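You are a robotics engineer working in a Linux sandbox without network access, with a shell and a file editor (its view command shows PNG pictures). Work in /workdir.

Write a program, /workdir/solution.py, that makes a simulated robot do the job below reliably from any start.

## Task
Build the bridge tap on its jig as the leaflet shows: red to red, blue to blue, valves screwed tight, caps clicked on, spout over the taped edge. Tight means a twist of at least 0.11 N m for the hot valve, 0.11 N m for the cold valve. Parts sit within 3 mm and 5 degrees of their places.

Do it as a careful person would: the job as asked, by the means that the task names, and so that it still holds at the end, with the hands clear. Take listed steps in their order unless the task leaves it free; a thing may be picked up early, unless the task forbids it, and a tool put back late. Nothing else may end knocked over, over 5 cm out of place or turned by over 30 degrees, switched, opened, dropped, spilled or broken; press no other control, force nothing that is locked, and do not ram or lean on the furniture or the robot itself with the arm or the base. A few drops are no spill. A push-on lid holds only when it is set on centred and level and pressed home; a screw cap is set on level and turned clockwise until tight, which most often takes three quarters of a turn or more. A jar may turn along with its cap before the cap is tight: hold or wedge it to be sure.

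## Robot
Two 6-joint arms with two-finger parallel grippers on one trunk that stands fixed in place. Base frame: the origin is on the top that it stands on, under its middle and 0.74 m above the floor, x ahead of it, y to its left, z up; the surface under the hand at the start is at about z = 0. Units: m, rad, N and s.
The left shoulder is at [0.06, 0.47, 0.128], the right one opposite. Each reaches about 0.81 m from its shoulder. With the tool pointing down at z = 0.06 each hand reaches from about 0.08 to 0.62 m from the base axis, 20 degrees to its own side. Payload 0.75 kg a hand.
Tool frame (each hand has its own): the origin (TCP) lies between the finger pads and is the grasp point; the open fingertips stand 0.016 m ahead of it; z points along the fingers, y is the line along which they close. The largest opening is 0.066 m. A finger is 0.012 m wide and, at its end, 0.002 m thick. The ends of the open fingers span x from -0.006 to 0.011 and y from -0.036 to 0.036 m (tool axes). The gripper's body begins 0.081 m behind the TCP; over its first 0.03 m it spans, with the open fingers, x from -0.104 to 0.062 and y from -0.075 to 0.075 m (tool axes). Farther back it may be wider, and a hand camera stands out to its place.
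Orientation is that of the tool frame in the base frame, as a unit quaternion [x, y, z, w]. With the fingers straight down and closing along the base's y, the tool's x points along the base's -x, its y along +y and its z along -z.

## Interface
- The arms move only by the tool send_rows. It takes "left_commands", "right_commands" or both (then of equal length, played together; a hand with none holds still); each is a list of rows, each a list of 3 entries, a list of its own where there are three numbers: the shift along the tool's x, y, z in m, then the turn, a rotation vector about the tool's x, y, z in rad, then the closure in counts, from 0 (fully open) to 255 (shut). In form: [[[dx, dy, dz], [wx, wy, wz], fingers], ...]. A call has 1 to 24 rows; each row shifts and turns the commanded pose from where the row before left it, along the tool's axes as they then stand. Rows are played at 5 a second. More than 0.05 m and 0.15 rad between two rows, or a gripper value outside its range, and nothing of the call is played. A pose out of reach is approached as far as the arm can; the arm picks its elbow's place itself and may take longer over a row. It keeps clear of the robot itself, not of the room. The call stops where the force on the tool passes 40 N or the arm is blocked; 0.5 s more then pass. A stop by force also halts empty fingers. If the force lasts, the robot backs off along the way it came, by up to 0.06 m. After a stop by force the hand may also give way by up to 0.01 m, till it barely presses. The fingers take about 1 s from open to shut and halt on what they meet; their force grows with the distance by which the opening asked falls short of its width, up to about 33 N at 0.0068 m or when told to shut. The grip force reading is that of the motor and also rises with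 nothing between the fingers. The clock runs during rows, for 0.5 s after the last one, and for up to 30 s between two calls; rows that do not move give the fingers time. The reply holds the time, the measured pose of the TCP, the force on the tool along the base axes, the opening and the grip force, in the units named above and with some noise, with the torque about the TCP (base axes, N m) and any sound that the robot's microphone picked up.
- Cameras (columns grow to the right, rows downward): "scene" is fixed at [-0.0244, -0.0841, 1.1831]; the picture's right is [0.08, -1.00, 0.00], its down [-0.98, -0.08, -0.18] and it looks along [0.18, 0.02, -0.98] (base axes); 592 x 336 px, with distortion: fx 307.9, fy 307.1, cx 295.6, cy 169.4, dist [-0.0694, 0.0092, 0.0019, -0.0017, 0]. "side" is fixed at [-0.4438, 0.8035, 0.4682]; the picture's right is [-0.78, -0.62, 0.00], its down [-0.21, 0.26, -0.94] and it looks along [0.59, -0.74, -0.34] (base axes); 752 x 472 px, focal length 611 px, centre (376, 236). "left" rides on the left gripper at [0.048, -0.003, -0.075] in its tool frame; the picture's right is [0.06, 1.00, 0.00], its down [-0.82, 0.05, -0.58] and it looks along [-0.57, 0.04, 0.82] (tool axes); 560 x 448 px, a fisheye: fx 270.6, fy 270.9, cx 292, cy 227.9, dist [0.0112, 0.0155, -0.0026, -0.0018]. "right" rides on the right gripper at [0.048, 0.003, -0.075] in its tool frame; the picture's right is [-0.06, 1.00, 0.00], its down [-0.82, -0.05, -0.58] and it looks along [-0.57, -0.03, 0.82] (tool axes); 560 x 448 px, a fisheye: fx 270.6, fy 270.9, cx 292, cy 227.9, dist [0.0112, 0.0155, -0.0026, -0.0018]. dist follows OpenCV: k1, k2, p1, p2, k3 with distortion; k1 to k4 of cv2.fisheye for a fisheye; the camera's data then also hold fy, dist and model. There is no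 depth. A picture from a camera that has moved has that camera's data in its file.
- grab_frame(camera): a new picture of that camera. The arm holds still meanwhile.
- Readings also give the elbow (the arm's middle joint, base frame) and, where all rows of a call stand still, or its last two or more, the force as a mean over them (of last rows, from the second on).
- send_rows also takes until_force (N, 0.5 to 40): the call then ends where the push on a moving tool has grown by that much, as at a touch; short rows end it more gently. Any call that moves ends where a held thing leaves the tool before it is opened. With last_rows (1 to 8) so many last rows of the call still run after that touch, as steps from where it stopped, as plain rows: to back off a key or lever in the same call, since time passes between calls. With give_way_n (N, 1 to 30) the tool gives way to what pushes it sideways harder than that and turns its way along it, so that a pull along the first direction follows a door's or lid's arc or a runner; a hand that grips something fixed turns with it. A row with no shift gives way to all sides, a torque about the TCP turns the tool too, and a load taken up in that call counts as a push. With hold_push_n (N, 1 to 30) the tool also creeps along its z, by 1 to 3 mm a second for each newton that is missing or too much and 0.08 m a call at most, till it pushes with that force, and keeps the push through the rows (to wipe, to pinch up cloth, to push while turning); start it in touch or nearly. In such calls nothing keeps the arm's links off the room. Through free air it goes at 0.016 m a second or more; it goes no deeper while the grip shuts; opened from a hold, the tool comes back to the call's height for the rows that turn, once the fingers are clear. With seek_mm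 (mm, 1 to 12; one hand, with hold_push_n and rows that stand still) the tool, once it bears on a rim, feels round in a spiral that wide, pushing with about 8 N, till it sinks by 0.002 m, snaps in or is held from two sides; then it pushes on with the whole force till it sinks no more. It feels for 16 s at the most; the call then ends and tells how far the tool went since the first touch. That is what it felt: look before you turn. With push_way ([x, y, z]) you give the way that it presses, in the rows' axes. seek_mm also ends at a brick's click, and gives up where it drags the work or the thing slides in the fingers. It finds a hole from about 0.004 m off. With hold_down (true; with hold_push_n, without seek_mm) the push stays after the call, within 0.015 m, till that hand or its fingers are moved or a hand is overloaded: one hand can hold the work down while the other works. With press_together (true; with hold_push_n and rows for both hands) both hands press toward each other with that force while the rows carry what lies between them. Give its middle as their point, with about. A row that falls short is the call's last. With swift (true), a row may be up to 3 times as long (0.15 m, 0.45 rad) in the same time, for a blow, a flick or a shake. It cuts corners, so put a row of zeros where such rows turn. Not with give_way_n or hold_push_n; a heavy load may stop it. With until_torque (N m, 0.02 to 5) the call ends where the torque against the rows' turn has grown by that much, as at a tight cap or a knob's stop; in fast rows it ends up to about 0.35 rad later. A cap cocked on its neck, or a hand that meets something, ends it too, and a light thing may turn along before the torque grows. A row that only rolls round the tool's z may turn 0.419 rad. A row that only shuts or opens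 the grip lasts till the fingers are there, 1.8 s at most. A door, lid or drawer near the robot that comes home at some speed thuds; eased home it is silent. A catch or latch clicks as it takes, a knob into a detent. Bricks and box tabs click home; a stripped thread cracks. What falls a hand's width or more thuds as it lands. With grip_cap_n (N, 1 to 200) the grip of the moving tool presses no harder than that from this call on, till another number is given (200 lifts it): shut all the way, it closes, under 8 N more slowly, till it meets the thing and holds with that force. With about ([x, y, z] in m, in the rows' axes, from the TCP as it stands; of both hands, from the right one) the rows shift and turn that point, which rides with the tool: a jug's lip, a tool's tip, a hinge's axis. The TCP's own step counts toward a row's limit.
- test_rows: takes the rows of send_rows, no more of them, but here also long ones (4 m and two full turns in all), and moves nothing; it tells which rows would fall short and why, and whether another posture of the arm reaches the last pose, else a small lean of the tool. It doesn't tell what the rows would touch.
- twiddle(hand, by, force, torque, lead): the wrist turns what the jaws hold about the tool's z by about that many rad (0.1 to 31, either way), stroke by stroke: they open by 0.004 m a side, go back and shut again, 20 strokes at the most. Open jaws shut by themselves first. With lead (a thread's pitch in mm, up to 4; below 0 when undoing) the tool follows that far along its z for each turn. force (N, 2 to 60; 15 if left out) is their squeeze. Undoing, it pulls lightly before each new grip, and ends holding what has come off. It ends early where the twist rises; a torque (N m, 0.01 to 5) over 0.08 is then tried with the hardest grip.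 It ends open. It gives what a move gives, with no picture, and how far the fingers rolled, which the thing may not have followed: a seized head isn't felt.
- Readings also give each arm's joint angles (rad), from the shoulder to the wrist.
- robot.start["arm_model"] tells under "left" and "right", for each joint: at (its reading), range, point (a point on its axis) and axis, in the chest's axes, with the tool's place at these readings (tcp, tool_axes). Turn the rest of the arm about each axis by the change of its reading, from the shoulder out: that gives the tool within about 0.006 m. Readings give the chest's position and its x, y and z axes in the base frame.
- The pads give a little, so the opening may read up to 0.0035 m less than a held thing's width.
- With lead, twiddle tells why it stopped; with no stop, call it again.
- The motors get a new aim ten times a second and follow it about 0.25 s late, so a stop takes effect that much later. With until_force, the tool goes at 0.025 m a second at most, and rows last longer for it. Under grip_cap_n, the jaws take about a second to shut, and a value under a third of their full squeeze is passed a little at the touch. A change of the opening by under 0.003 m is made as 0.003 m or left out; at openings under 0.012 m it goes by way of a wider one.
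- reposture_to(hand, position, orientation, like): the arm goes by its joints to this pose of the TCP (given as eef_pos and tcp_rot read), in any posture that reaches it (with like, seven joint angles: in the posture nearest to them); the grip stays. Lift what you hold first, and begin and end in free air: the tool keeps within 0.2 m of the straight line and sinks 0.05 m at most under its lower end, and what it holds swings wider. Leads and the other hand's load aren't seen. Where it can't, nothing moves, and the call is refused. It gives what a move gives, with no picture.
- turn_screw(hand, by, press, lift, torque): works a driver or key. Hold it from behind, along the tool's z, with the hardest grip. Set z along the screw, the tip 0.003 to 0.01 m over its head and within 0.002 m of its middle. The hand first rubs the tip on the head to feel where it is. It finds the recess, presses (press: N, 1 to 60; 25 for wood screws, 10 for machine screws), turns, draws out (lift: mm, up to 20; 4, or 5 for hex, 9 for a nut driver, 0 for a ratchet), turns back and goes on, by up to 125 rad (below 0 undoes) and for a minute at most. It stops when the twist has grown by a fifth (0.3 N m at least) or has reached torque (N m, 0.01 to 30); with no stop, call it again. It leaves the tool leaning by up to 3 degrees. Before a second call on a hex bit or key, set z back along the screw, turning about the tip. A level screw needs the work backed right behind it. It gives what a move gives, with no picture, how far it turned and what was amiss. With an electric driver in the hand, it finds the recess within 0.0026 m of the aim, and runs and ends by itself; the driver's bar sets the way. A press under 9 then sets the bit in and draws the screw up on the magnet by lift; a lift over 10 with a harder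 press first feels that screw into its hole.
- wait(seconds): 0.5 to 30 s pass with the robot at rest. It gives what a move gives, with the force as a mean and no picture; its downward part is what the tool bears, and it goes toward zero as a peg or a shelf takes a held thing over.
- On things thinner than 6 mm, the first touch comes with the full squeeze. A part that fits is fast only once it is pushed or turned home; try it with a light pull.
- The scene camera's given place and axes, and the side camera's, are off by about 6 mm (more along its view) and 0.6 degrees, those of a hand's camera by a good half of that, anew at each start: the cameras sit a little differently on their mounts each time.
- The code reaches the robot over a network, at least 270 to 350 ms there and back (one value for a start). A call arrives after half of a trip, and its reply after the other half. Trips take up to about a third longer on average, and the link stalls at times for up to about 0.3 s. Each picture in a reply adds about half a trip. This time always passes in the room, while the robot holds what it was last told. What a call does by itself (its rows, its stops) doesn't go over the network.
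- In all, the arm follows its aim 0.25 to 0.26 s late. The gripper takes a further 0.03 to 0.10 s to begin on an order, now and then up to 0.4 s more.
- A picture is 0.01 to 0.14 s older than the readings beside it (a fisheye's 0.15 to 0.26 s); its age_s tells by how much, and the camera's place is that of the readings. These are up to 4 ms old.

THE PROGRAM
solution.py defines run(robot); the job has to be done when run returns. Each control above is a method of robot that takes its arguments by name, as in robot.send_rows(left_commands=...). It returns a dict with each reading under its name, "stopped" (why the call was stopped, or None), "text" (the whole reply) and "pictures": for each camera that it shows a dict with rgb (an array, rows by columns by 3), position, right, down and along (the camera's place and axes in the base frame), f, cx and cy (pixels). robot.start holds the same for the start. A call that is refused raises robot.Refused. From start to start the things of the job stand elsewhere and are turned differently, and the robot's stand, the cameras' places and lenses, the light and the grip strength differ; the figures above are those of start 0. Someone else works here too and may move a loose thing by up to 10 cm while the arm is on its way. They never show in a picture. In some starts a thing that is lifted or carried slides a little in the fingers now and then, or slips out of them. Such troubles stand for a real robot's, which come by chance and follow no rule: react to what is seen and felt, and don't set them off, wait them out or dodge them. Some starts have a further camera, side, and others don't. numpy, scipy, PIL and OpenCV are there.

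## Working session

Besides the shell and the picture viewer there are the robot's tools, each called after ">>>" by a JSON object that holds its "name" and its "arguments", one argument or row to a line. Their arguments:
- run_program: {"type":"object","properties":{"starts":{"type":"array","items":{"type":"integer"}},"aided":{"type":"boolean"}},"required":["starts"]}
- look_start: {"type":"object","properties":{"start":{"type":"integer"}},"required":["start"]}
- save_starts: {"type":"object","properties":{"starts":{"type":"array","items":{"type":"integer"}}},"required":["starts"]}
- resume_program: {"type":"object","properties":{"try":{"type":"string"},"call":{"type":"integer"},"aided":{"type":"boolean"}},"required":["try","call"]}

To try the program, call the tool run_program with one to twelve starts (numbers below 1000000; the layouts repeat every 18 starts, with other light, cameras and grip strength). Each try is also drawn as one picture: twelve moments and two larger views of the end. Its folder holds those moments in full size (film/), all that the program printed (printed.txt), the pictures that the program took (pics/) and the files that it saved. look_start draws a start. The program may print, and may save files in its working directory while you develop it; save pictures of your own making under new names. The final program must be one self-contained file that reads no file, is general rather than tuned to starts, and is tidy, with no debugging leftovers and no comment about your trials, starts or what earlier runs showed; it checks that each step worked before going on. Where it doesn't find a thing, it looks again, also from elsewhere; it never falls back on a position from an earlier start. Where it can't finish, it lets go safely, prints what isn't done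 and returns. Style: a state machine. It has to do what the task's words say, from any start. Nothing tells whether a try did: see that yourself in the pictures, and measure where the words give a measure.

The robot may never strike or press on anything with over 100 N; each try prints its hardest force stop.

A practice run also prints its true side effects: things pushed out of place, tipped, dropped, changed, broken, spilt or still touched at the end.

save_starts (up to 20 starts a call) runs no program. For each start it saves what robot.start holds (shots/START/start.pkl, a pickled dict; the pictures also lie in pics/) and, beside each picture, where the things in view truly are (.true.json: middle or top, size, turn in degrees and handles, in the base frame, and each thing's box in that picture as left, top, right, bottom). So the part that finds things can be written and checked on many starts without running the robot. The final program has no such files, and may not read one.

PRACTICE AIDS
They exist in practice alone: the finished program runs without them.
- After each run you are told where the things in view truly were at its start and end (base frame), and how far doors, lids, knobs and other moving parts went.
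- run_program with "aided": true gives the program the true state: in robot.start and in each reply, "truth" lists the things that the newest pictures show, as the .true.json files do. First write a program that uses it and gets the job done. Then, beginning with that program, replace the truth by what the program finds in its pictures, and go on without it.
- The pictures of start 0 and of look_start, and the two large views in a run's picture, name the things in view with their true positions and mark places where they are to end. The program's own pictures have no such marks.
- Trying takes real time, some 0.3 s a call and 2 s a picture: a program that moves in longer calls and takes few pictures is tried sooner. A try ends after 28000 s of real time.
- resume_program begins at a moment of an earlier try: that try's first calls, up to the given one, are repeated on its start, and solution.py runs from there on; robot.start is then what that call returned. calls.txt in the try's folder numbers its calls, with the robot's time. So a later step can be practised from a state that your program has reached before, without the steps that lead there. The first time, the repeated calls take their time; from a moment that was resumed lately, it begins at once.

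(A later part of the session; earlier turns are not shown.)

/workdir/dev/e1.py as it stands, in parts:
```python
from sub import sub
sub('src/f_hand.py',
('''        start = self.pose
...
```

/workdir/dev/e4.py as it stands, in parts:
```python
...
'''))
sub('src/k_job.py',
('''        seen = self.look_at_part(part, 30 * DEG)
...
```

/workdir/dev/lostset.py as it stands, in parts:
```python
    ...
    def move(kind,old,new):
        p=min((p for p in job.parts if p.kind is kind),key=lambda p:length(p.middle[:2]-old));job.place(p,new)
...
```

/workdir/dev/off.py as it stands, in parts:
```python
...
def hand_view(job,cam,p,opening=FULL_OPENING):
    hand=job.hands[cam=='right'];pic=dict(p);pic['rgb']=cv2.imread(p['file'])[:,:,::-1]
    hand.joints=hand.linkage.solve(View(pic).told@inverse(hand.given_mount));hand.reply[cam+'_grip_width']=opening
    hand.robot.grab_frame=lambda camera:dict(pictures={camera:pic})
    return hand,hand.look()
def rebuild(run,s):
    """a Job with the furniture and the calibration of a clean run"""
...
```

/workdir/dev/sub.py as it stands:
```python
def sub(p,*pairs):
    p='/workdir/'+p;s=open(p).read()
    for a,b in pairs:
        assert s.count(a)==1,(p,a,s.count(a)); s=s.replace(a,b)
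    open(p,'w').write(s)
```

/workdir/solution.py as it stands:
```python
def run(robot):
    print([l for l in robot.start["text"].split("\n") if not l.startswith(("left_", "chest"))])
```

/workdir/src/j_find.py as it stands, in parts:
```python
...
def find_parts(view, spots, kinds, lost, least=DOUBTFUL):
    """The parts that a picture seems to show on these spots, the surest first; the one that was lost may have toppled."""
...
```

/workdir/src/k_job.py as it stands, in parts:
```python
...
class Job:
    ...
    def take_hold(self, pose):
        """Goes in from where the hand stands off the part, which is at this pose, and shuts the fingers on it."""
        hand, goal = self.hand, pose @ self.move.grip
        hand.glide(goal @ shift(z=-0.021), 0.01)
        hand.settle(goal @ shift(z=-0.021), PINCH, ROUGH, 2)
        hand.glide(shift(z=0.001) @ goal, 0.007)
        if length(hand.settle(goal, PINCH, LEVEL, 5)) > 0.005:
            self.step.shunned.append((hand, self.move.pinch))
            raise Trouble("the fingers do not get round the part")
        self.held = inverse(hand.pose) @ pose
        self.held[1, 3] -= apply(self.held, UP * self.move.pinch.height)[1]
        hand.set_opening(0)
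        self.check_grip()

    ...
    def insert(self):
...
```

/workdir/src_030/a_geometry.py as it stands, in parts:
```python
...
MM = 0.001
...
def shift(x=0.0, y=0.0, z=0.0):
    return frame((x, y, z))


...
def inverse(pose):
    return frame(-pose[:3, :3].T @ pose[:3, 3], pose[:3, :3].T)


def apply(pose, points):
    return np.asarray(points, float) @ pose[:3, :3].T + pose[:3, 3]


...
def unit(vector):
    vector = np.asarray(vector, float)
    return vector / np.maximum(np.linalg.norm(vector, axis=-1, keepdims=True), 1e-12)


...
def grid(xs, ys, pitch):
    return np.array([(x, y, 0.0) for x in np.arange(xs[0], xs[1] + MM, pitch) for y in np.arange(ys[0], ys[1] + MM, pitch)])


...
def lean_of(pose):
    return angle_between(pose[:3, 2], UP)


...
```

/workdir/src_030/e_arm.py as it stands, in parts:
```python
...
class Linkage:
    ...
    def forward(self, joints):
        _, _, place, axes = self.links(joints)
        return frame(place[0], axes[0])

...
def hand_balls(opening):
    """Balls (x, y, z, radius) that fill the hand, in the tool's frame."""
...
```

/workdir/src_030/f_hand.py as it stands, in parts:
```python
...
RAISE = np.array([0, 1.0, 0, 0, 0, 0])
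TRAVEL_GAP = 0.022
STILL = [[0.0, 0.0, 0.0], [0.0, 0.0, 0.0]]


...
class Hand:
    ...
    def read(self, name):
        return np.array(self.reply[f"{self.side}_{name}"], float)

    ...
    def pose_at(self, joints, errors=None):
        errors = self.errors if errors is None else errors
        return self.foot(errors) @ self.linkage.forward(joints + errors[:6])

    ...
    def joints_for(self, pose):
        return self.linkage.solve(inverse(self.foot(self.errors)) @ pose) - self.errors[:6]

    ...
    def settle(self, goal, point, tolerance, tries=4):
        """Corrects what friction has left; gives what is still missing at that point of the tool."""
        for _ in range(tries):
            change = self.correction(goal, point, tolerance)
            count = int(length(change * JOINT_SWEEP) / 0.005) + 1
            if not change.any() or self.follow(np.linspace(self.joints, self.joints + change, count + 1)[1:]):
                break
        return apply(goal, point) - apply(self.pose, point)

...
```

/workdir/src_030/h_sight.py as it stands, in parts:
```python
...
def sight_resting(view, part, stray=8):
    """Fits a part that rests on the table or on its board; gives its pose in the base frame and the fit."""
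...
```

```bash
cd /workdir/dev && cat > w2.py <<'EOF'
from off import *
job,P=rebuild(30,137);hand,v=hand_view(job,*P[189],0.0348)
print('errors',np.round(hand.errors*1e3))
print('standoff',hand.pose[:3,3],hand.joints)
spots=grid((0.22,0.27),(-0.43,-0.38),0.02);F=find_parts(v,spots,[VALVE],None);p=F[0];print(p.middle,p.merit,lean_of(p.pose)/DEG)
pose,fit=sight_resting(v,p);print(apply(pose,VALVE.middle),apply(pose,UP*0.023),lean_of(pose)/DEG,fit.score)
T0=hand.pose
q=np.array([-0.168,-0.166,2.642,0.696,0.885,-1.625]);T=hand.pose_at(q);print('read',hand.linkage.forward(q)[:3,3],'cal',T[:3,3],'pinch',apply(T,PINCH),'axes z',T[2,:3])
B=hand_balls(0.0348);c=apply(T,B[:,:3]);print('lowest',np.sort(c[:,2]-B[:,3])[:4], 'moved',apply(inverse(T0),T[:3,3]))
print('goal q',hand.joints_for(T0@shift(z=0.045)))
EOF
OMP_NUM_THREADS=1 python3 w2.py
```

```text
errors [  5.  -1.  -2. -13. -15. -24.  -1.  -2.   1.  -2.  -1.  -6.   0.   1.  -1.   1.   0.   0.]
standoff [ 0.255 -0.43   0.062] [-0.31  -0.273  2.561  0.58   1.11  -1.613]
[ 0.248 -0.406  0.008] 1.078552273605 91.12384018624579
[ 0.248 -0.406  0.008] [ 0.252 -0.399  0.008] 91.05524812494969 0.7105591943800514
read [ 0.253 -0.402  0.025] cal [ 0.255 -0.403  0.023] pinch [ 0.253 -0.399  0.011] axes z [-0.414  0.259 -0.873]
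lowest [0.001 0.003 0.005 0.009] moved [-0.003  0.002  0.048]
goal q [-0.201 -0.154  2.634  0.693  0.91  -1.673]
```

>>> {"name": "resume_program", "arguments": {
  "try": "030_start137",
  "call": 162
}}

```text
start 137: the program ran to its end; ended at 368 s after 0 calls; force stops 0; side effects: none; picture: runs/038_start137/film.png
truly, at the start (base frame, m): tap body middle [0.416, 0.396, 0.061], turned -111.0 degrees; base flange middle [0.478, 0.045, 0.008], turned -19.0 degrees; valve shroud middle [0.237, 0.2, 0.012], turned 12.0 degrees; cross handle middle [0.244, -0.214, 0.008], turned -116.0 degrees; base flange middle [0.226, 0.35, 0.008], turned 146.0 degrees; valve shroud middle [0.156, 0.002, 0.012], turned -7.0 degrees; cross handle middle [0.298, -0.304, 0.008], turned -107.0 degrees; bearing ring middle [0.225, 0.07, 0.005], turned -168.0 degrees; swan-neck spout middle [0.424, -0.361, 0.116], turned -85.0 degrees; hot valve middle [0.244, -0.407, 0.01], turned -120.0 degrees; red index cap middle [0.086, -0.245, 0.007], turned 134.0 degrees; cold valve middle [0.238, -0.023, 0.01], turned -44.0 degrees; blue index cap middle [0.12, -0.061, 0.007], turned 173.0 degrees; parts board middle [0.437, -0.304, 0.025], turned -85.0 degrees
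truly, at the end (base frame, m): tap body middle [0.34, 0.0, 0.107], turned -90.0 degrees; base flange middle [0.34, -0.09, 0.038], turned -34.0 degrees; valve shroud middle [0.237, 0.2, 0.012], turned 12.0 degrees; cross handle middle [0.244, -0.214, 0.008], turned -116.0 degrees; base flange middle [0.34, 0.09, 0.038], turned 134.0 degrees; valve shroud middle [0.156, 0.002, 0.012], turned -7.0 degrees; cross handle middle [0.298, -0.304, 0.008], turned -107.0 degrees; bearing ring middle [0.225, 0.07, 0.005], turned -168.0 degrees; swan-neck spout middle [0.424, -0.361, 0.116], turned -85.0 degrees; hot valve middle [0.244, -0.407, 0.01], turned -120.0 degrees; red index cap middle [0.086, -0.245, 0.007], turned 134.0 degrees; cold valve middle [0.238, -0.023, 0.01], turned -44.0 degrees; blue index cap middle [0.12, -0.061, 0.007], turned 173.0 degrees; parts board middle [0.437, -0.304, 0.025], turned -85.0 degrees
['time: 368.0', 'right_eef_pos: [0.2528, -0.4021, 0.0247]', 'right_tcp_rot: [-0.447, 0.855, 0.231, 0.124]', 'right_contact_force: [-7.4, -9.5, 24.3]', 'right_wrist_torque: [-0.55, -0.22, -0.19]', 'right_grip_width: 0.0349', 'right_gripper_force: 0.0', 'right_joint angles: [-0.171, -0.162, 0.0, 2.641, 0.698, 0.89, -1.648]', 'right_elbow: [0.07, -0.472, 0.434]', "right joints allow a turn about the tool's z of: [3.142, -1.396]"]
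```

```bash
cd /workdir && grep -n "def unit" -A3 src/a_geometry.py && python3 - <<'EOF'
import sys;sys.path.insert(0,'/workdir/dev')
from sub import sub
sub('src/f_hand.py',
('''TRAVEL_GAP = 0.022
''','''TRAVEL_GAP = 0.022
FIRM_TOUCH = 18
'''),
('''        """Corrects what friction has left; gives what is still missing at that point of the tool."""
        for _ in range(tries):
''','''        """Corrects what friction has left, but not against a firm touch; gives what is still missing at that point."""
        for _ in range(tries):
            if self.read("contact_force") @ unit(apply(self.pose, point) - apply(goal, point)) > FIRM_TOUCH:
                break
'''))
sub('src/k_job.py',
('''        hand, goal = self.hand, pose @ self.move.grip
''','''        hand, goal, balls = self.hand, pose @ self.move.grip, hand_balls(self.move.opening)
        over_table = (apply(goal, balls[:, :3])[:, 2] - balls[:, 3]).min()
        goal = shift(z=max(MM - over_table, 0)) @ goal
'''))
EOF
awk 'length>133{print FILENAME": "FNR}' src/*.py; dev/mk.sh aided.py; cd dev; OMP_NUM_THREADS=1 timeout 550 python3 fake.py 5 2>&1 | tail -8; cd ..; cat src/[a-z]_*.py > solution.py; python3 -m py_compile solution.py; python3 -m pyflakes solution.py; wc -l solution.py
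```

```text
84:def unit(vector):
85-    vector = np.asarray(vector, float)
86-    return vector / np.maximum(np.linalg.norm(vector, axis=-1, keepdims=True), 1e-12)
87-
cpu 46
2326 solution.py
python3.13: No module named pyflakes
```

```bash
cd /workdir && cp -r src src_039 && cp solution.py solution_039.py && cat dev/fake.py | head -60; df -h /workdir | tail -1
```

```text
"""a kinematic stand-in for catching plain errors before a real run"""
import pickle,json,glob,sys,numpy as np,time
from scipy.spatial.transform import Rotation as Ro
G={'__name__':'sol'};exec(compile(open('/workdir/solution.py').read(),'solution.py','exec'),G)
class Fake:
    class Refused(Exception): pass
    def __init__(s,n):
        s.start=pickle.load(open(f'/workdir/shots/{n}/start.pkl','rb'));T={}
        for f in glob.glob(f'/workdir/shots/{n}/pics/*.true.json'):
            j=json.load(open(f))
            for t in (j if isinstance(j,list) else j['things']): T[(t['name'],tuple(t['centre']))]=t
        s.start['truth']=list(T.values());s.r=dict(s.start,stopped=None,pictures={});s.T={};s.M={};s.L={};s.turned=0
        for h in('left','right'):
            s.L[h]=G['Linkage'](s.start['arm_model'][h],np.array(s.start['chest position']))
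            s.T[h]=A=s.L[h].forward(np.delete(s.r[h+'_joint angles'],2))
            p=s.start['pictures'][h];C=np.eye(4);C[:3,:3]=np.array([p['right'],p['down'],p['along']]).T;C[:3,3]=p['position'];s.M[h]=np.linalg.inv(A)@C
        s.q={h:s.L[h].solve(s.T[h]) for h in s.T}
    def send_rows(s,**k):
        job=JOB[0];stop=None;s.r.pop('heard',None)
        for h in('left','right'):
            assert len(k.get(h+'_commands',[]))<=24
            for a,b,c in k.get(h+'_commands',[]):
                assert np.linalg.norm(a)<=0.05 and (np.linalg.norm(b)<=0.15 or (abs(b[2])<=0.419 and not any(a) and not any(b[:2])))
                D=np.eye(4);D[:3,:3]=Ro.from_rotvec(b).as_matrix();D[:3,3]=a;s.T[h]=s.T[h]@D;s.r['time']+=0.2
                q=s.L[h].solve(s.T[h]);P=next(x for x in job.hands if x.side==h).play;s.q[h]=np.clip(s.q[h],q-P,q+P)
                screwing=job.robot.tag.startswith('screw');s.turned*=screwing
                s.r[h+'_grip_width']=0.066*(1-c/255) if c<255 or job.robot.tag.startswith('click') else 0.0182 if screwing else job.move.pinch.width
                if screwing and c==255: s.turned+=b[2]
                s.r[h+'_wrist_torque']=[0,0,0.3*(s.turned>19)]
                if s.turned>19 and 'until_torque' in k: stop='torque';break
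            if 'hold_push_n' in k and job.part.kind.name=='index cap': s.r['heard']='snap'
            if 'hold_push_n' in k and h+'_commands' in k and job.robot.tag.startswith('insert'): s.T[h]=G['shift'](z=job.step.rest-job.height())@s.L[h].forward(s.q[h]);s.q[h]=s.L[h].solve(s.T[h])
            A=s.L[h].forward(s.q[h]);s.r[h+'_eef_pos']=A[:3,3].tolist();s.r[h+'_joint angles']=np.insert(s.q[h],2,0).tolist()
        return dict(s.r,stopped=stop)
    def wait(s,**k): return dict(s.r)
    def grab_frame(s,camera):
        p=dict(s.start['pictures'][camera])
        if camera in s.T:
            C=s.L[camera].forward(s.q[camera])@s.M[camera];p.update(position=C[:3,3].tolist(),right=C[:3,0].tolist(),down=C[:3,1].tolist(),along=C[:3,2].tolist())
        return dict(pictures={camera:p},truth=s.start['truth'])
JOB=[];_i=G['Job'].__init__
def init(self,robot): JOB.append(self);_i(self,robot)
G['Job'].__init__=init
G['_search']=lambda view,shape,guess,*a,**k:G['Fit'](guess,0.8,100)
G['Calibration'].add_fingers=lambda *a:None
G['Calibration'].add_jig=lambda s,h,*a:s.sightings[h].append(0)
G['sight_seated']=lambda v,k,seat,*a:(seat,G['Fit'](seat,0.8,100))
def fake_find(view,spots,kinds,toppled,*a):
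    return [p for p in G['true_parts'](JOB[0].robot.start['truth']) if p.kind in kinds and p.kind is not G['SPOUT'] and len(spots) and np.linalg.norm((spots-p.middle)[:,:2],axis=1).min()<0.02]
G['_find']=fake_find;G['appraise']=lambda v,p,s:G['Part'](p.kind,p.pose,p.colour,1.1);G['band_contrast']=lambda *a:0.3;G['View'].tint=lambda *a:0
G['_seated']=G['sight_seated']
G['sight_seated']=lambda v,k,seat,*a:(G['SEATED'].append(np.zeros(6)) or seat,G['Fit'](seat,0.8,100))
if __name__=='__main__':
    import os;os.chdir('/tmp');t=time.time();G['run'](Fake(int(sys.argv[1])));print('cpu %.0f'%(time.time()-t))
/dev/vda        252G  8.7G   73G  11% /
```

>>> {"name": "run_program", "arguments": {
  "starts": [138,139,140,141,142,143,144,145,146,147,148,149]
}}

```text
start 138: the program ran to its end; ended at 1216 s after 571 calls; force stops 0; side effects: none; picture: runs/039_start138/film.png
truly, at the start (base frame, m): tap body middle [0.49, 0.089, 0.061], turned -83.0 degrees; base flange middle [0.137, 0.164, 0.008], turned -68.0 degrees; valve shroud middle [0.202, -0.094, 0.012], turned -16.0 degrees; cross handle middle [0.214, -0.413, 0.008], turned -97.0 degrees; base flange middle [0.335, 0.305, 0.008], turned -103.0 degrees; valve shroud middle [0.148, -0.011, 0.012], turned -102.0 degrees; cross handle middle [0.01, -0.168, 0.008], turned 36.0 degrees; bearing ring middle [0.305, 0.234, 0.005], turned 148.0 degrees; swan-neck spout middle [0.476, -0.374, 0.116], turned -61.0 degrees; hot valve middle [0.457, -0.129, 0.01], turned 103.0 degrees; red index cap middle [0.228, -0.244, 0.007], turned 127.0 degrees; cold valve middle [0.307, -0.206, 0.01], turned -36.0 degrees; blue index cap middle [0.168, -0.248, 0.007], turned -18.0 degrees; parts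 board middle [0.465, -0.317, 0.025], turned -61.0 degrees
truly, at the end (base frame, m): tap body middle [0.34, 0.0, 0.107], turned -90.0 degrees; base flange middle [0.34, -0.09, 0.038], turned -105.0 degrees; valve shroud middle [0.34, -0.09, 0.153], turned -30.0 degrees; cross handle middle [0.34, -0.09, 0.172], turned -180.0 degrees; base flange middle [0.34, 0.09, 0.038], turned -103.0 degrees; valve shroud middle [0.34, 0.089, 0.153], turned -72.0 degrees; cross handle middle [0.34, 0.089, 0.172], turned 92.0 degrees; bearing ring middle [0.34, -0.001, 0.136], turned 134.0 degrees; swan-neck spout middle [0.283, 0.0, 0.235], turned -90.0 degrees; hot valve middle [0.34, 0.09, 0.156], turned -165.0 degrees; red index cap middle [0.34, 0.09, 0.187], turned 40.0 degrees; cold valve middle [0.34, -0.09, 0.156], turned -60.0 degrees; blue index cap middle [0.34, -0.09, 0.187], turned -27.0 degrees; parts board middle [0.466, -0.318, 0.025], turned -61.0 degrees
valve (red): the part is not where it was

start 139: the program ran to its end; ended at 1451 s after 667 calls; force stops 0; side effects: none; picture: runs/039_start139/film.png
truly, at the start (base frame, m): tap body middle [0.387, 0.279, 0.061], turned 125.0 degrees; base flange middle [0.143, 0.351, 0.008], turned -33.0 degrees; valve shroud middle [0.226, 0.271, 0.012], turned -51.0 degrees; cross handle middle [0.44, -0.075, 0.008], turned 74.0 degrees; base flange middle [0.07, 0.126, 0.008], turned 133.0 degrees; valve shroud middle [0.173, 0.037, 0.012], turned 64.0 degrees; cross handle middle [0.222, -0.285, 0.008], turned 17.0 degrees; bearing ring middle [0.484, 0.038, 0.005], turned 153.0 degrees; swan-neck spout middle [0.487, -0.355, 0.116], turned -76.0 degrees; hot valve middle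 [0.505, -0.131, 0.01], turned -91.0 degrees; red index cap middle [0.244, -0.176, 0.007], turned 49.0 degrees; cold valve middle [0.176, -0.206, 0.01], turned 8.0 degrees; blue index cap middle [0.253, -0.074, 0.007], turned -48.0 degrees; parts board middle [0.491, -0.297, 0.025], turned -75.0 degrees; leaflet middle [0.635, 0.172, 0.133], turned -94.0 degrees
truly, at the end (base frame, m): tap body middle [0.34, 0.0, 0.107], turned -90.0 degrees; base flange middle [0.34, 0.09, 0.038], turned 41.0 degrees; valve shroud middle [0.34, 0.09, 0.153], turned -36.0 degrees; cross handle middle [0.34, 0.09, 0.172], turned 90.0 degrees; base flange middle [0.34, -0.09, 0.038], turned 105.0 degrees; valve shroud middle [0.34, -0.09, 0.153], turned 48.0 degrees; cross handle middle [0.34, -0.09, 0.172], turned 0.0 degrees; bearing ring middle [0.34, 0.0, 0.136], turned 136.0 degrees; swan-neck spout middle [0.283, 0.0, 0.235], turned -90.0 degrees; hot valve middle [0.34, 0.09, 0.156], turned -149.0 degrees; red index cap middle [0.34, 0.09, 0.187], turned 48.0 degrees; cold valve middle [0.34, -0.09, 0.156], turned -58.0 degrees; blue index cap middle [0.34, -0.09, 0.187], turned -49.0 degrees; parts board middle [0.491, -0.297, 0.025], turned -75.0 degrees
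valve shroud (red): the part is not where it was
cross handle (red): the part does not sit right

start 140: the program ran to its end; ended at 1210 s after 585 calls; force stops 0; side effects: none; picture: runs/039_start140/film.png
truly, at the start (base frame, m): tap body middle [0.435, 0.297, 0.061], turned -60.0 degrees; base flange middle [0.221, 0.158, 0.008], turned -86.0 degrees; valve shroud middle [0.225, 0.349, 0.012], turned 131.0 degrees; cross handle middle [0.206, -0.054, 0.008], turned -43.0 degrees; base flange middle [0.418, 0.46, 0.008], turned 129.0 degrees; valve shroud middle [0.061, 0.16, 0.012], turned 153.0 degrees; cross handle middle [0.473, 0.1, 0.008], turned -96.0 degrees; bearing ring middle [0.327, 0.379, 0.005], turned 151.0 degrees; swan-neck spout middle [0.41, -0.25, 0.116], turned -103.0 degrees; hot valve middle [0.486, -0.024, 0.01], turned -155.0 degrees; red index cap middle [0.3, -0.165, 0.007], turned -114.0 degrees; cold valve middle [0.134, -0.086, 0.01], turned -99.0 degrees; blue index cap middle [0.26, -0.35, 0.007], turned -157.0 degrees; parts board middle [0.44, -0.2, 0.025], turned -103.0 degrees; leaflet middle [0.644, 0.221, 0.133], turned -87.0 degrees
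truly, at the end (base frame, m): tap body middle [0.34, 0.1, 0.107], turned -90.0 degrees; base flange middle [0.34, 0.01, 0.038], turned -135.0 degrees; valve shroud middle [0.34, 0.189, 0.153], turned -91.0 degrees; cross handle middle [0.34, 0.01, 0.172], turned -1.0 degrees; base flange middle [0.34, 0.19, 0.038], turned 40.0 degrees; valve shroud middle [0.341, 0.01, 0.153], turned -177.0 degrees; cross handle middle [0.34, 0.189, 0.172], turned -86.0 degrees; bearing ring middle [0.34, 0.099, 0.136], turned 105.0 degrees; swan-neck spout middle [0.283, 0.099, 0.235], turned -89.0 degrees; hot valve middle [0.34, 0.19, 0.156], turned -178.0 degrees; red index cap middle [0.34, 0.19, 0.187], turned -83.0 degrees; blue index cap middle [0.34, 0.01, 0.187], turned 7.0 degrees
base flange (red): the part is not where it was

start 141: the program ran to its end; ended at 1382 s after 628 calls; force stops 0; side effects: none; picture: runs/039_start141/film.png
truly, at the start (base frame, m): tap body middle [0.5, 0.407, 0.061], turned -66.0 degrees; base flange middle [0.443, -0.036, 0.008], turned -131.0 degrees; valve shroud middle [0.19, 0.018, 0.012], turned 40.0 degrees; cross handle middle [0.034, -0.216, 0.008], turned 152.0 degrees; base flange middle [0.221, 0.206, 0.008], turned -156.0 degrees; valve shroud middle [0.166, 0.11, 0.012], turned -60.0 degrees; cross handle middle [0.17, -0.242, 0.008], turned 152.0 degrees; bearing ring middle [0.441, -0.119, 0.005], turned -151.0 degrees; swan-neck spout middle [0.488, -0.343, 0.116], turned -86.0 degrees; hot valve middle [0.321, -0.238, 0.01], turned -95.0 degrees; red index cap middle [0.219, -0.098, 0.007], turned 162.0 degrees; cold valve middle [0.122, -0.143, 0.01], turned 50.0 degrees; blue index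 cap middle [0.148, -0.081, 0.007], turned 90.0 degrees; leaflet middle [0.625, 0.052, 0.133], turned -80.0 degrees; parts board middle [0.502, -0.287, 0.025], turned -86.0 degrees
truly, at the end (base frame, m): tap body middle [0.34, 0.0, 0.107], turned -90.0 degrees; base flange middle [0.34, -0.09, 0.038], turned -59.0 degrees; valve shroud middle [0.34, -0.091, 0.153], turned 22.0 degrees; cross handle middle [0.341, 0.09, 0.172], turned -180.0 degrees; base flange middle [0.34, 0.09, 0.038], turned -156.0 degrees; valve shroud middle [0.341, 0.09, 0.153], turned -44.0 degrees; cross handle middle [0.34, -0.09, 0.172], turned 179.0 degrees; bearing ring middle [0.34, -0.001, 0.136], turned -106.0 degrees; swan-neck spout middle [0.283, 0.0, 0.235], turned -90.0 degrees; hot valve middle [0.34, 0.09, 0.156], turned -134.0 degrees; red index cap middle [0.34, 0.09, 0.187], turned 162.0 degrees; cold valve middle [0.34, -0.09, 0.156], turned -60.0 degrees; blue index cap middle [0.34, -0.09, 0.187], turned 77.0 degrees; parts board middle [0.501, -0.287, 0.025], turned -87.0 degrees

start 142: the program ran to its end; ended at 1484 s after 679 calls; force stops 0; side effects: none; picture: runs/039_start142/film.png
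truly, at the start (base frame, m): tap body middle [0.432, 0.278, 0.061], turned 128.0 degrees; base flange middle [0.478, 0.028, 0.008], turned 125.0 degrees; valve shroud middle [0.133, -0.125, 0.012], turned 127.0 degrees; cross handle middle [0.242, -0.272, 0.008], turned -128.0 degrees; base flange middle [0.215, 0.188, 0.008], turned 25.0 degrees; valve shroud middle [0.49, 0.109, 0.012], turned -147.0 degrees; cross handle middle [0.248, -0.178, 0.008], turned 80.0 degrees; bearing ring middle [0.201, 0.027, 0.005], turned -43.0 degrees; swan-neck spout middle [0.412, -0.345, 0.116], turned -90.0 degrees; hot valve middle [0.368, -0.164, 0.01], turned 174.0 degrees; red index cap middle [0.395, -0.423, 0.007], turned 58.0 degrees; cold valve middle [0.506, -0.075, 0.01], turned -79.0 degrees; blue index cap middle [0.264, -0.417, 0.007], turned 61.0 degrees; parts board middle [0.43, -0.29, 0.025], turned -90.0 degrees; leaflet middle [0.65, 0.172, 0.133], turned -93.0 degrees
truly, at the end (base frame, m): tap body middle [0.34, 0.0, 0.107], turned -90.0 degrees; base flange middle [0.34, -0.09, 0.038], turned 107.0 degrees; valve shroud middle [0.341, -0.09, 0.153], turned 99.0 degrees; cross handle middle [0.34, -0.091, 0.172], turned -90.0 degrees; base flange middle [0.34, 0.09, 0.038], turned 24.0 degrees; valve shroud middle [0.34, 0.089, 0.153], turned -162.0 degrees; cross handle middle [0.34, 0.09, 0.172], turned -180.0 degrees; bearing ring middle [0.34, -0.001, 0.136], turned -28.0 degrees; swan-neck spout middle [0.283, -0.001, 0.235], turned -89.0 degrees; hot valve middle [0.34, 0.09, 0.156], turned -6.0 degrees; red index cap middle [0.34, 0.09, 0.187], turned 14.0 degrees; cold valve middle [0.34, -0.09, 0.156], turned -58.0 degrees; blue index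 cap middle [0.34, -0.09, 0.187], turned -117.0 degrees; parts board middle [0.431, -0.291, 0.025], turned -90.0 degrees
base flange (blue): the part is not where it was

start 143: the program ran to its end; ended at 1461 s after 654 calls; force stops 0; side effects: none; picture: runs/039_start143/film.png
truly, at the start (base frame, m): tap body middle [0.508, 0.344, 0.061], turned 10.0 degrees; base flange middle [0.347, 0.258, 0.008], turned 122.0 degrees; valve shroud middle [0.232, 0.075, 0.012], turned 16.0 degrees; cross handle middle [0.198, -0.174, 0.008], turned -6.0 degrees; base flange middle [0.237, 0.171, 0.008], turned -124.0 degrees; valve shroud middle [0.162, 0.116, 0.012], turned -120.0 degrees; cross handle middle [0.125, -0.342, 0.008], turned 114.0 degrees; bearing ring middle [0.447, 0.082, 0.005], turned -54.0 degrees; swan-neck spout middle [0.458, -0.351, 0.116], turned -124.0 degrees; hot valve middle [0.009, -0.117, 0.01], turned 28.0 degrees; red index cap middle [0.454, -0.101, 0.007], turned 140.0 degrees; cold valve middle [0.204, -0.04, 0.01], turned -42.0 degrees; blue index cap middle [0.351, -0.196, 0.007], turned 157.0 degrees; parts board middle [0.503, -0.315, 0.025], turned -124.0 degrees; leaflet middle [0.638, 0.054, 0.133], turned -92.0 degrees
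truly, at the end (base frame, m): tap body middle [0.34, 0.0, 0.107], turned -90.0 degrees; base flange middle [0.34, 0.09, 0.038], turned 63.0 degrees; valve shroud middle [0.34, -0.091, 0.153], turned 16.0 degrees; cross handle middle [0.34, 0.089, 0.172], turned 92.0 degrees; base flange middle [0.34, -0.09, 0.038], turned 167.0 degrees; valve shroud middle [0.34, 0.089, 0.153], turned -105.0 degrees; cross handle middle [0.34, -0.091, 0.172], turned 0.0 degrees; bearing ring middle [0.341, -0.001, 0.136], turned -84.0 degrees; swan-neck spout middle [0.283, -0.001, 0.235], turned -89.0 degrees; hot valve middle [0.34, 0.09, 0.156], turned -118.0 degrees; red index cap middle [0.34, 0.09, 0.187], turned 94.0 degrees; cold valve middle [0.34, -0.09, 0.156], turned 164.0 degrees; blue index cap middle [0.34, -0.09, 0.187], turned 155.0 degrees; parts board middle [0.501, -0.316, 0.025], turned -125.0 degrees
base flange (blue): the part has shifted in the fingers
base flange (blue): the part has shifted in the fingers

start 144: the program ran to its end; ended at 1233 s after 573 calls; force stops 0; side effects: none; picture: runs/039_start144/film.png
truly, at the start (base frame, m): tap body middle [0.386, 0.35, 0.061], turned -87.0 degrees; base flange middle [0.139, 0.264, 0.008], turned 154.0 degrees; valve shroud middle [0.065, 0.078, 0.012], turned 46.0 degrees; cross handle middle [0.169, -0.023, 0.008], turned 148.0 degrees; base flange middle [0.144, 0.162, 0.008], turned -130.0 degrees; valve shroud middle [0.416, 0.004, 0.012], turned -153.0 degrees; cross handle middle [0.035, -0.281, 0.008], turned -93.0 degrees; bearing ring middle [0.082, 0.352, 0.005], turned -122.0 degrees; swan-neck spout middle [0.23, -0.311, 0.116], turned -97.0 degrees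; hot valve middle [0.408, -0.157, 0.01], turned 30.0 degrees; red index cap middle [0.455, -0.379, 0.007], turned -109.0 degrees; cold valve middle [0.181, 0.065, 0.01], turned -98.0 degrees; blue index cap middle [0.427, 0.063, 0.007], turned -105.0 degrees; parts board middle [0.255, -0.259, 0.025], turned -97.0 degrees; leaflet middle [0.601, 0.118, 0.133], turned -88.0 degrees
truly, at the end (base frame, m): tap body middle [0.29, 0.049, 0.107], turned -90.0 degrees; base flange middle [0.29, 0.14, 0.038], turned 166.0 degrees; valve shroud middle [0.29, 0.139, 0.153], turned 76.0 degrees; cross handle middle [0.29, 0.14, 0.172], turned 180.0 degrees; base flange middle [0.29, -0.04, 0.038], turned -113.0 degrees; valve shroud middle [0.29, -0.04, 0.153], turned -137.0 degrees; cross handle middle [0.29, -0.041, 0.172], turned -1.0 degrees; bearing ring middle [0.29, 0.049, 0.136], turned 28.0 degrees; swan-neck spout middle [0.233, 0.049, 0.235], turned -89.0 degrees; hot valve middle [0.29, 0.139, 0.156], turned -135.0 degrees; red index cap middle [0.29, 0.139, 0.187], turned -37.0 degrees; cold valve middle [0.29, -0.041, 0.156], turned -177.0 degrees; blue index cap middle [0.29, -0.041, 0.187], turned -129.0 degrees; parts board middle [0.255, -0.26, 0.025], turned -97.0 degrees

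start 145: the program ran to its end; ended at 1203 s after 554 calls; force stops 0; side effects: none; picture: runs/039_start145/film.png
truly, at the start (base frame, m): tap body middle [0.278, 0.263, 0.061], turned -105.0 degrees; base flange middle [0.094, 0.309, 0.008], turned -166.0 degrees; valve shroud middle [0.379, -0.091, 0.012], turned -111.0 degrees; cross handle middle [0.023, -0.287, 0.008], turned -113.0 degrees; base flange middle [0.11, 0.228, 0.008], turned 43.0 degrees; valve shroud middle [0.403, 0.275, 0.012], turned -37.0 degrees; cross handle middle [0.169, -0.352, 0.008], turned -167.0 degrees; bearing ring middle [0.015, 0.127, 0.005], turned -149.0 degrees; swan-neck spout middle [0.312, -0.395, 0.116], turned -90.0 degrees; hot valve middle [0.367, -0.17, 0.01], turned -177.0 degrees; red index cap middle [0.134, 0.035, 0.007], turned 23.0 degrees; cold valve middle [0.423, -0.485, 0.01], turned 175.0 degrees; blue index cap middle [0.14, -0.287, 0.007], turned 44.0 degrees; parts board middle [0.33, -0.34, 0.025], turned -90.0 degrees; mug middle [0.6, -0.65, 0.048], turned -160.0 degrees
truly, at the end (base frame, m): tap body middle [0.24, -0.05, 0.107], turned -90.0 degrees; base flange middle [0.24, 0.04, 0.038], turned -60.0 degrees; valve shroud middle [0.24, -0.141, 0.153], turned -99.0 degrees; cross handle middle [0.24, 0.039, 0.172], turned 0.0 degrees; base flange middle [0.24, -0.14, 0.038], turned -153.0 degrees; valve shroud middle [0.24, 0.04, 0.153], turned -76.0 degrees; cross handle middle [0.24, -0.14, 0.172], turned -90.0 degrees; bearing ring middle [0.24, -0.05, 0.136], turned 166.0 degrees; swan-neck spout middle [0.183, -0.051, 0.235], turned -89.0 degrees; hot valve middle [0.24, 0.04, 0.156], turned -60.0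 degrees; red index cap middle [0.24, 0.04, 0.187], turned 9.0 degrees; cold valve middle [0.24, -0.14, 0.156], turned 178.0 degrees; blue index cap middle [0.24, -0.14, 0.187], turned 172.0 degrees; parts board middle [0.33, -0.34, 0.025], turned -90.0 degrees; mug middle [0.6, -0.65, 0.048], turned -160.0 degrees

start 146: the program ran to its end; ended at 1251 s after 593 calls; force stops 0; side effects: none; picture: runs/039_start146/film.png
truly, at the start (base frame, m): tap body middle [0.299, 0.418, 0.061], turned 7.0 degrees; base flange middle [0.149, 0.098, 0.008], turned 16.0 degrees; valve shroud middle [0.393, 0.205, 0.012], turned -146.0 degrees; cross handle middle [0.328, -0.259, 0.008], turned 163.0 degrees; base flange middle [0.228, 0.306, 0.008], turned 111.0 degrees; valve shroud middle [0.473, 0.037, 0.012], turned -166.0 degrees; cross handle middle [0.181, -0.323, 0.008], turned 11.0 degrees; bearing ring middle [0.053, -0.069, 0.005], turned 114.0 degrees; swan-neck spout middle [0.482, -0.342, 0.116], turned -100.0 degrees; hot valve middle [0.476, -0.048, 0.01], turned -101.0 degrees; red index cap middle [0.238, 0.014, 0.007], turned -167.0 degrees; cold valve middle [0.236, -0.092, 0.01], turned -114.0 degrees; blue index cap middle [0.199, -0.246, 0.007], turned -78.0 degrees; parts board middle [0.51, -0.291, 0.025], turned -100.0 degrees; leaflet middle [0.637, 0.172, 0.133], turned -98.0 degrees
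truly, at the end (base frame, m): tap body middle [0.34, 0.0, 0.107], turned -90.0 degrees; base flange middle [0.34, -0.09, 0.038], turned -14.0 degrees; valve shroud middle [0.341, 0.089, 0.153], turned -130.0 degrees; cross handle middle [0.341, 0.09, 0.172], turned -90.0 degrees; base flange middle [0.34, 0.09, 0.038], turned 112.0 degrees; valve shroud middle [0.341, -0.09, 0.153], turned 164.0 degrees; cross handle middle [0.341, -0.09, 0.172], turned -91.0 degrees; bearing ring middle [0.341, 0.0, 0.136], turned 71.0 degrees; swan-neck spout middle [0.284, -0.001, 0.235], turned -89.0 degrees; hot valve middle [0.34, 0.09, 0.156], turned 151.0 degrees; red index cap middle [0.34, 0.09, 0.187], turned -166.0 degrees; cold valve middle [0.34, -0.09, 0.156], turned 164.0 degrees; blue index cap middle [0.34, -0.09, 0.187], turned -93.0 degrees; parts board middle [0.509, -0.291, 0.025], turned -101.0 degrees

start 147: the program ran to its end; ended at 1516 s after 669 calls; force stops 0; side effects: none; picture: runs/039_start147/film.png
truly, at the start (base frame, m): tap body middle [0.163, 0.297, 0.061], turned 8.0 degrees; base flange middle [0.433, 0.072, 0.008], turned 41.0 degrees; valve shroud middle [0.293, 0.459, 0.012], turned 138.0 degrees; cross handle middle [0.245, -0.148, 0.008], turned 45.0 degrees; base flange middle [0.35, 0.369, 0.008], turned 18.0 degrees; valve shroud middle [0.091, 0.229, 0.012], turned 157.0 degrees; cross handle middle [0.059, -0.149, 0.008], turned 20.0 degrees; bearing ring middle [0.131, -0.007, 0.005], turned 8.0 degrees; swan-neck spout middle [0.36, -0.239, 0.116], turned -88.0 degrees; hot valve middle [0.119, 0.016, 0.011], turned 110.0 degrees; red index cap middle [0.175, -0.056, 0.007], turned -157.0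 degrees; cold valve middle [0.565, -0.22, 0.01], turned 95.0 degrees; blue index cap middle [0.252, -0.306, 0.007], turned 144.0 degrees; parts board middle [0.376, -0.183, 0.025], turned -87.0 degrees; leaflet middle [0.599, 0.083, 0.133], turned -88.0 degrees
truly, at the end (base frame, m): tap body middle [0.29, 0.1, 0.107], turned -90.0 degrees; base flange middle [0.29, 0.01, 0.038], turned 18.0 degrees; valve shroud middle [0.29, 0.009, 0.153], turned 16.0 degrees; cross handle middle [0.29, 0.189, 0.172], turned 90.0 degrees; base flange middle [0.29, 0.19, 0.038], turned -12.0 degrees; valve shroud middle [0.29, 0.189, 0.153], turned -173.0 degrees; cross handle middle [0.29, 0.01, 0.172], turned 0.0 degrees; bearing ring middle [0.29, 0.099, 0.136], turned -8.0 degrees; swan-neck spout middle [0.233, 0.099, 0.235], turned -89.0 degrees; hot valve middle [0.29, 0.19, 0.156], turned -133.0 degrees; red index cap middle [0.29, 0.19, 0.187], turned 169.0 degrees; cold valve middle [0.29, 0.01, 0.156], turned 142.0 degrees; blue index cap middle [0.29, 0.01, 0.187], turned -156.0 degrees
valve shroud (red): the left arm did not arrive (stopped in row 11 (left hand): the held thing left the tool; the commanded pose is now the measured one)

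start 148: the program ran to its end; ended at 1537 s after 685 calls; force stops 0; side effects: none; picture: runs/039_start148/film.png
truly, at the start (base frame, m): tap body middle [0.304, 0.384, 0.061], turned -97.0 degrees; base flange middle [-0.018, 0.186, 0.008], turned -119.0 degrees; valve shroud middle [0.143, -0.003, 0.012], turned -143.0 degrees; cross handle middle [0.221, -0.193, 0.008], turned 163.0 degrees; base flange middle [0.411, 0.174, 0.008], turned 45.0 degrees; valve shroud middle [0.084, 0.118, 0.012], turned 130.0 degrees; cross handle middle [0.211, -0.318, 0.008], turned -24.0 degrees; bearing ring middle [0.403, 0.271, 0.005], turned 90.0 degrees; swan-neck spout middle [0.383, -0.289, 0.116], turned -94.0 degrees; hot valve middle [0.52, -0.307, 0.01], turned -166.0 degrees; red index cap middle [0.445, 0.024, 0.007], turned -148.0 degrees; cold valve middle [0.403, -0.064, 0.01], turned 111.0 degrees; blue index cap middle [0.046, -0.087, 0.007], turned -146.0 degrees; parts board middle [0.404, -0.236, 0.025], turned -94.0 degrees; leaflet middle [0.583, 0.193, 0.133], turned -90.0 degrees
truly, at the end (base frame, m): tap body middle [0.29, 0.05, 0.107], turned -90.0 degrees; base flange middle [0.29, 0.14, 0.038], turned -75.0 degrees; valve shroud middle [0.289, -0.04, 0.153], turned -159.0 degrees; cross handle middle [0.29, 0.14, 0.172], turned -180.0 degrees; base flange middle [0.29, -0.04, 0.038], turned 7.0 degrees; valve shroud middle [0.29, 0.14, 0.153], turned 162.0 degrees; cross handle middle [0.29, -0.04, 0.172], turned 90.0 degrees; bearing ring middle [0.29, 0.05, 0.136], turned 60.0 degrees; swan-neck spout middle [0.233, 0.048, 0.235], turned -88.0 degrees; hot valve middle [0.29, 0.14, 0.156], turned -163.0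 degrees; red index cap middle [0.29, 0.14, 0.187], turned -167.0 degrees; cold valve middle [0.29, -0.04, 0.156], turned 46.0 degrees; blue index cap middle [0.29, -0.04, 0.187], turned -176.0 degrees; parts board middle [0.404, -0.236, 0.025], turned -94.0 degrees
base flange (red): the part is not where it was

start 149: the program ran to its end; ended at 1197 s after 568 calls; force stops 0; side effects: none; picture: runs/039_start149/film.png
truly, at the start (base frame, m): tap body middle [0.495, 0.411, 0.061], turned 6.0 degrees; base flange middle [0.169, 0.021, 0.008], turned -9.0 degrees; valve shroud middle [0.119, 0.168, 0.012], turned -61.0 degrees; cross handle middle [0.285, -0.265, 0.008], turned -92.0 degrees; base flange middle [0.232, 0.2, 0.008], turned 26.0 degrees; valve shroud middle [0.295, 0.341, 0.012], turned 160.0 degrees; cross handle middle [0.076, -0.196, 0.008], turned -154.0 degrees; bearing ring middle [0.198, 0.092, 0.005], turned -53.0 degrees; swan-neck spout middle [0.395, -0.336, 0.116], turned -94.0 degrees; hot valve middle [0.478, -0.44, 0.01], turned 14.0 degrees; red index cap middle [0.199, -0.288, 0.007], turned 0.0 degrees; cold valve middle [0.237, -0.08, 0.01], turned 32.0 degrees; blue index cap middle [0.442, 0.084, 0.007], turned -135.0 degrees; parts board middle [0.416, -0.282, 0.025], turned -93.0 degrees; leaflet middle [0.654, 0.035, 0.133], turned -92.0 degrees
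truly, at the end (base frame, m): tap body middle [0.34, 0.0, 0.107], turned -90.0 degrees; base flange middle [0.34, -0.09, 0.038], turned -24.0 degrees; valve shroud middle [0.341, -0.09, 0.153], turned -83.0 degrees; cross handle middle [0.34, -0.09, 0.172], turned 91.0 degrees; base flange middle [0.34, 0.09, 0.038], turned 28.0 degrees; valve shroud middle [0.34, 0.089, 0.153], turned 132.0 degrees; cross handle middle [0.341, 0.09, 0.172], turned -180.0 degrees; bearing ring middle [0.34, 0.0, 0.136], turned -53.0 degrees; swan-neck spout middle [0.284, -0.001, 0.235], turned -89.0 degrees; hot valve middle [0.34, 0.09, 0.156], turned -165.0 degrees; red index cap middle [0.34, 0.09, 0.187], turned 121.0 degrees; cold valve middle [0.34, -0.09, 0.156], turned 164.0 degrees; blue index cap middle [0.34, -0.09, 0.187], turned -60.0 degrees; parts board middle [0.416, -0.282, 0.025], turned -94.0 degrees
```

```bash
cd /workdir && cmp solution.py solution_039.py && echo same && wc -l solution.py && python3 -c "import ast;ast.parse(open('solution.py').read());print('ok')" && grep -nE "truth|open\(|pickle|imwrite|\.save|np\.load|TODO|debug|start [0-9]|run [0-9]" solution.py; ls runs | tail -14
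```

```text
same
2326 solution.py
ok
1490:def in_the_open(room, points, eyes, without):
1509:              + 3 * ~in_the_open(hand.room, point, eyes[good], without))
1520:    clear[clear] = in_the_open(room, spots[clear] + 0.01 * UP, eye, without)
037_start137
038_start137
039_start138
039_start139
039_start140
039_start141
039_start142
039_start143
039_start144
039_start145
039_start146
039_start147
039_start148
039_start149
```

View /workdir/runs/039_start140/film.png

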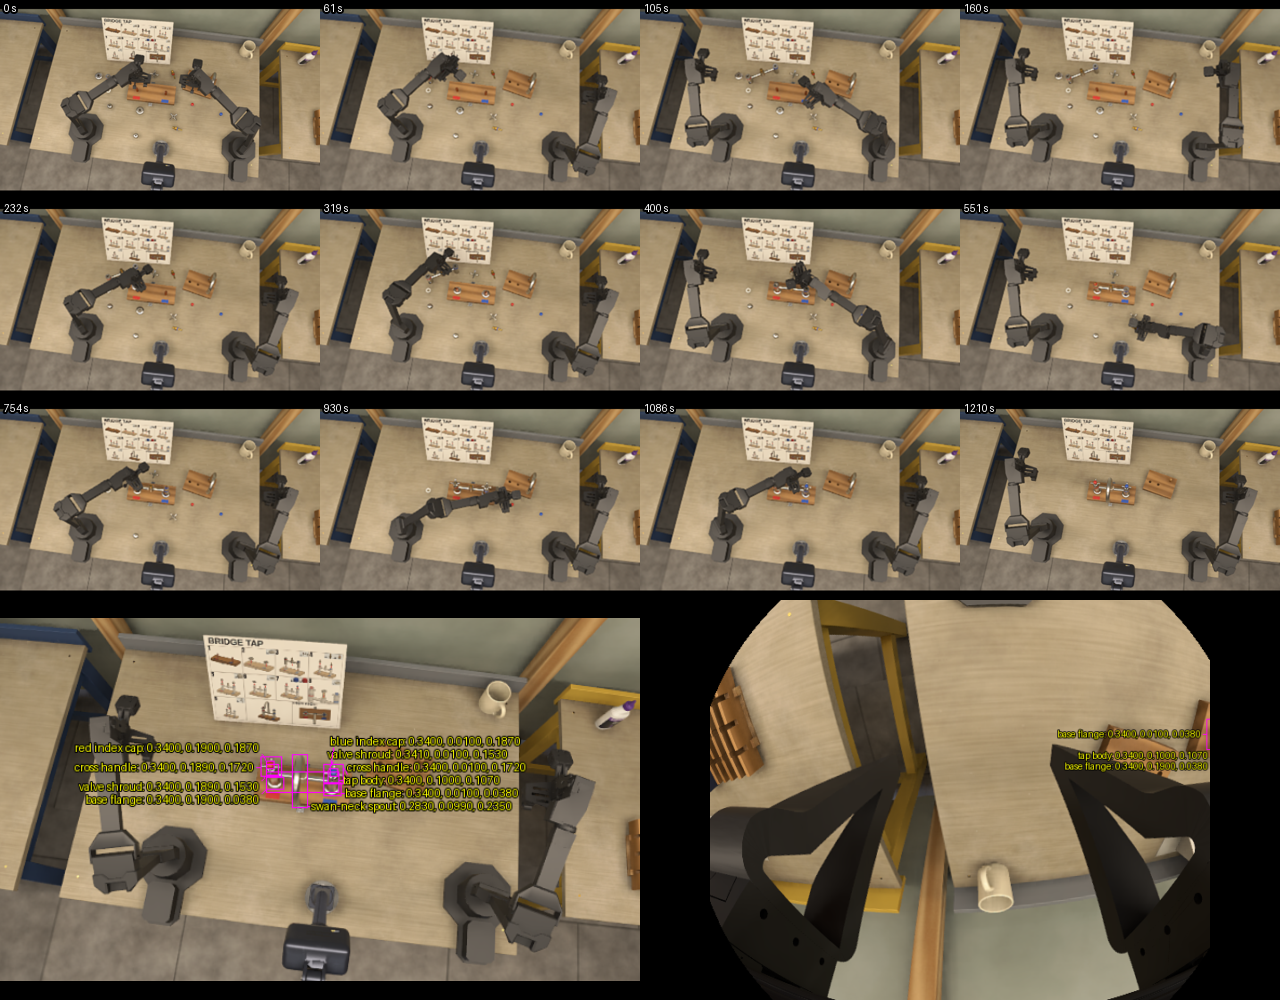

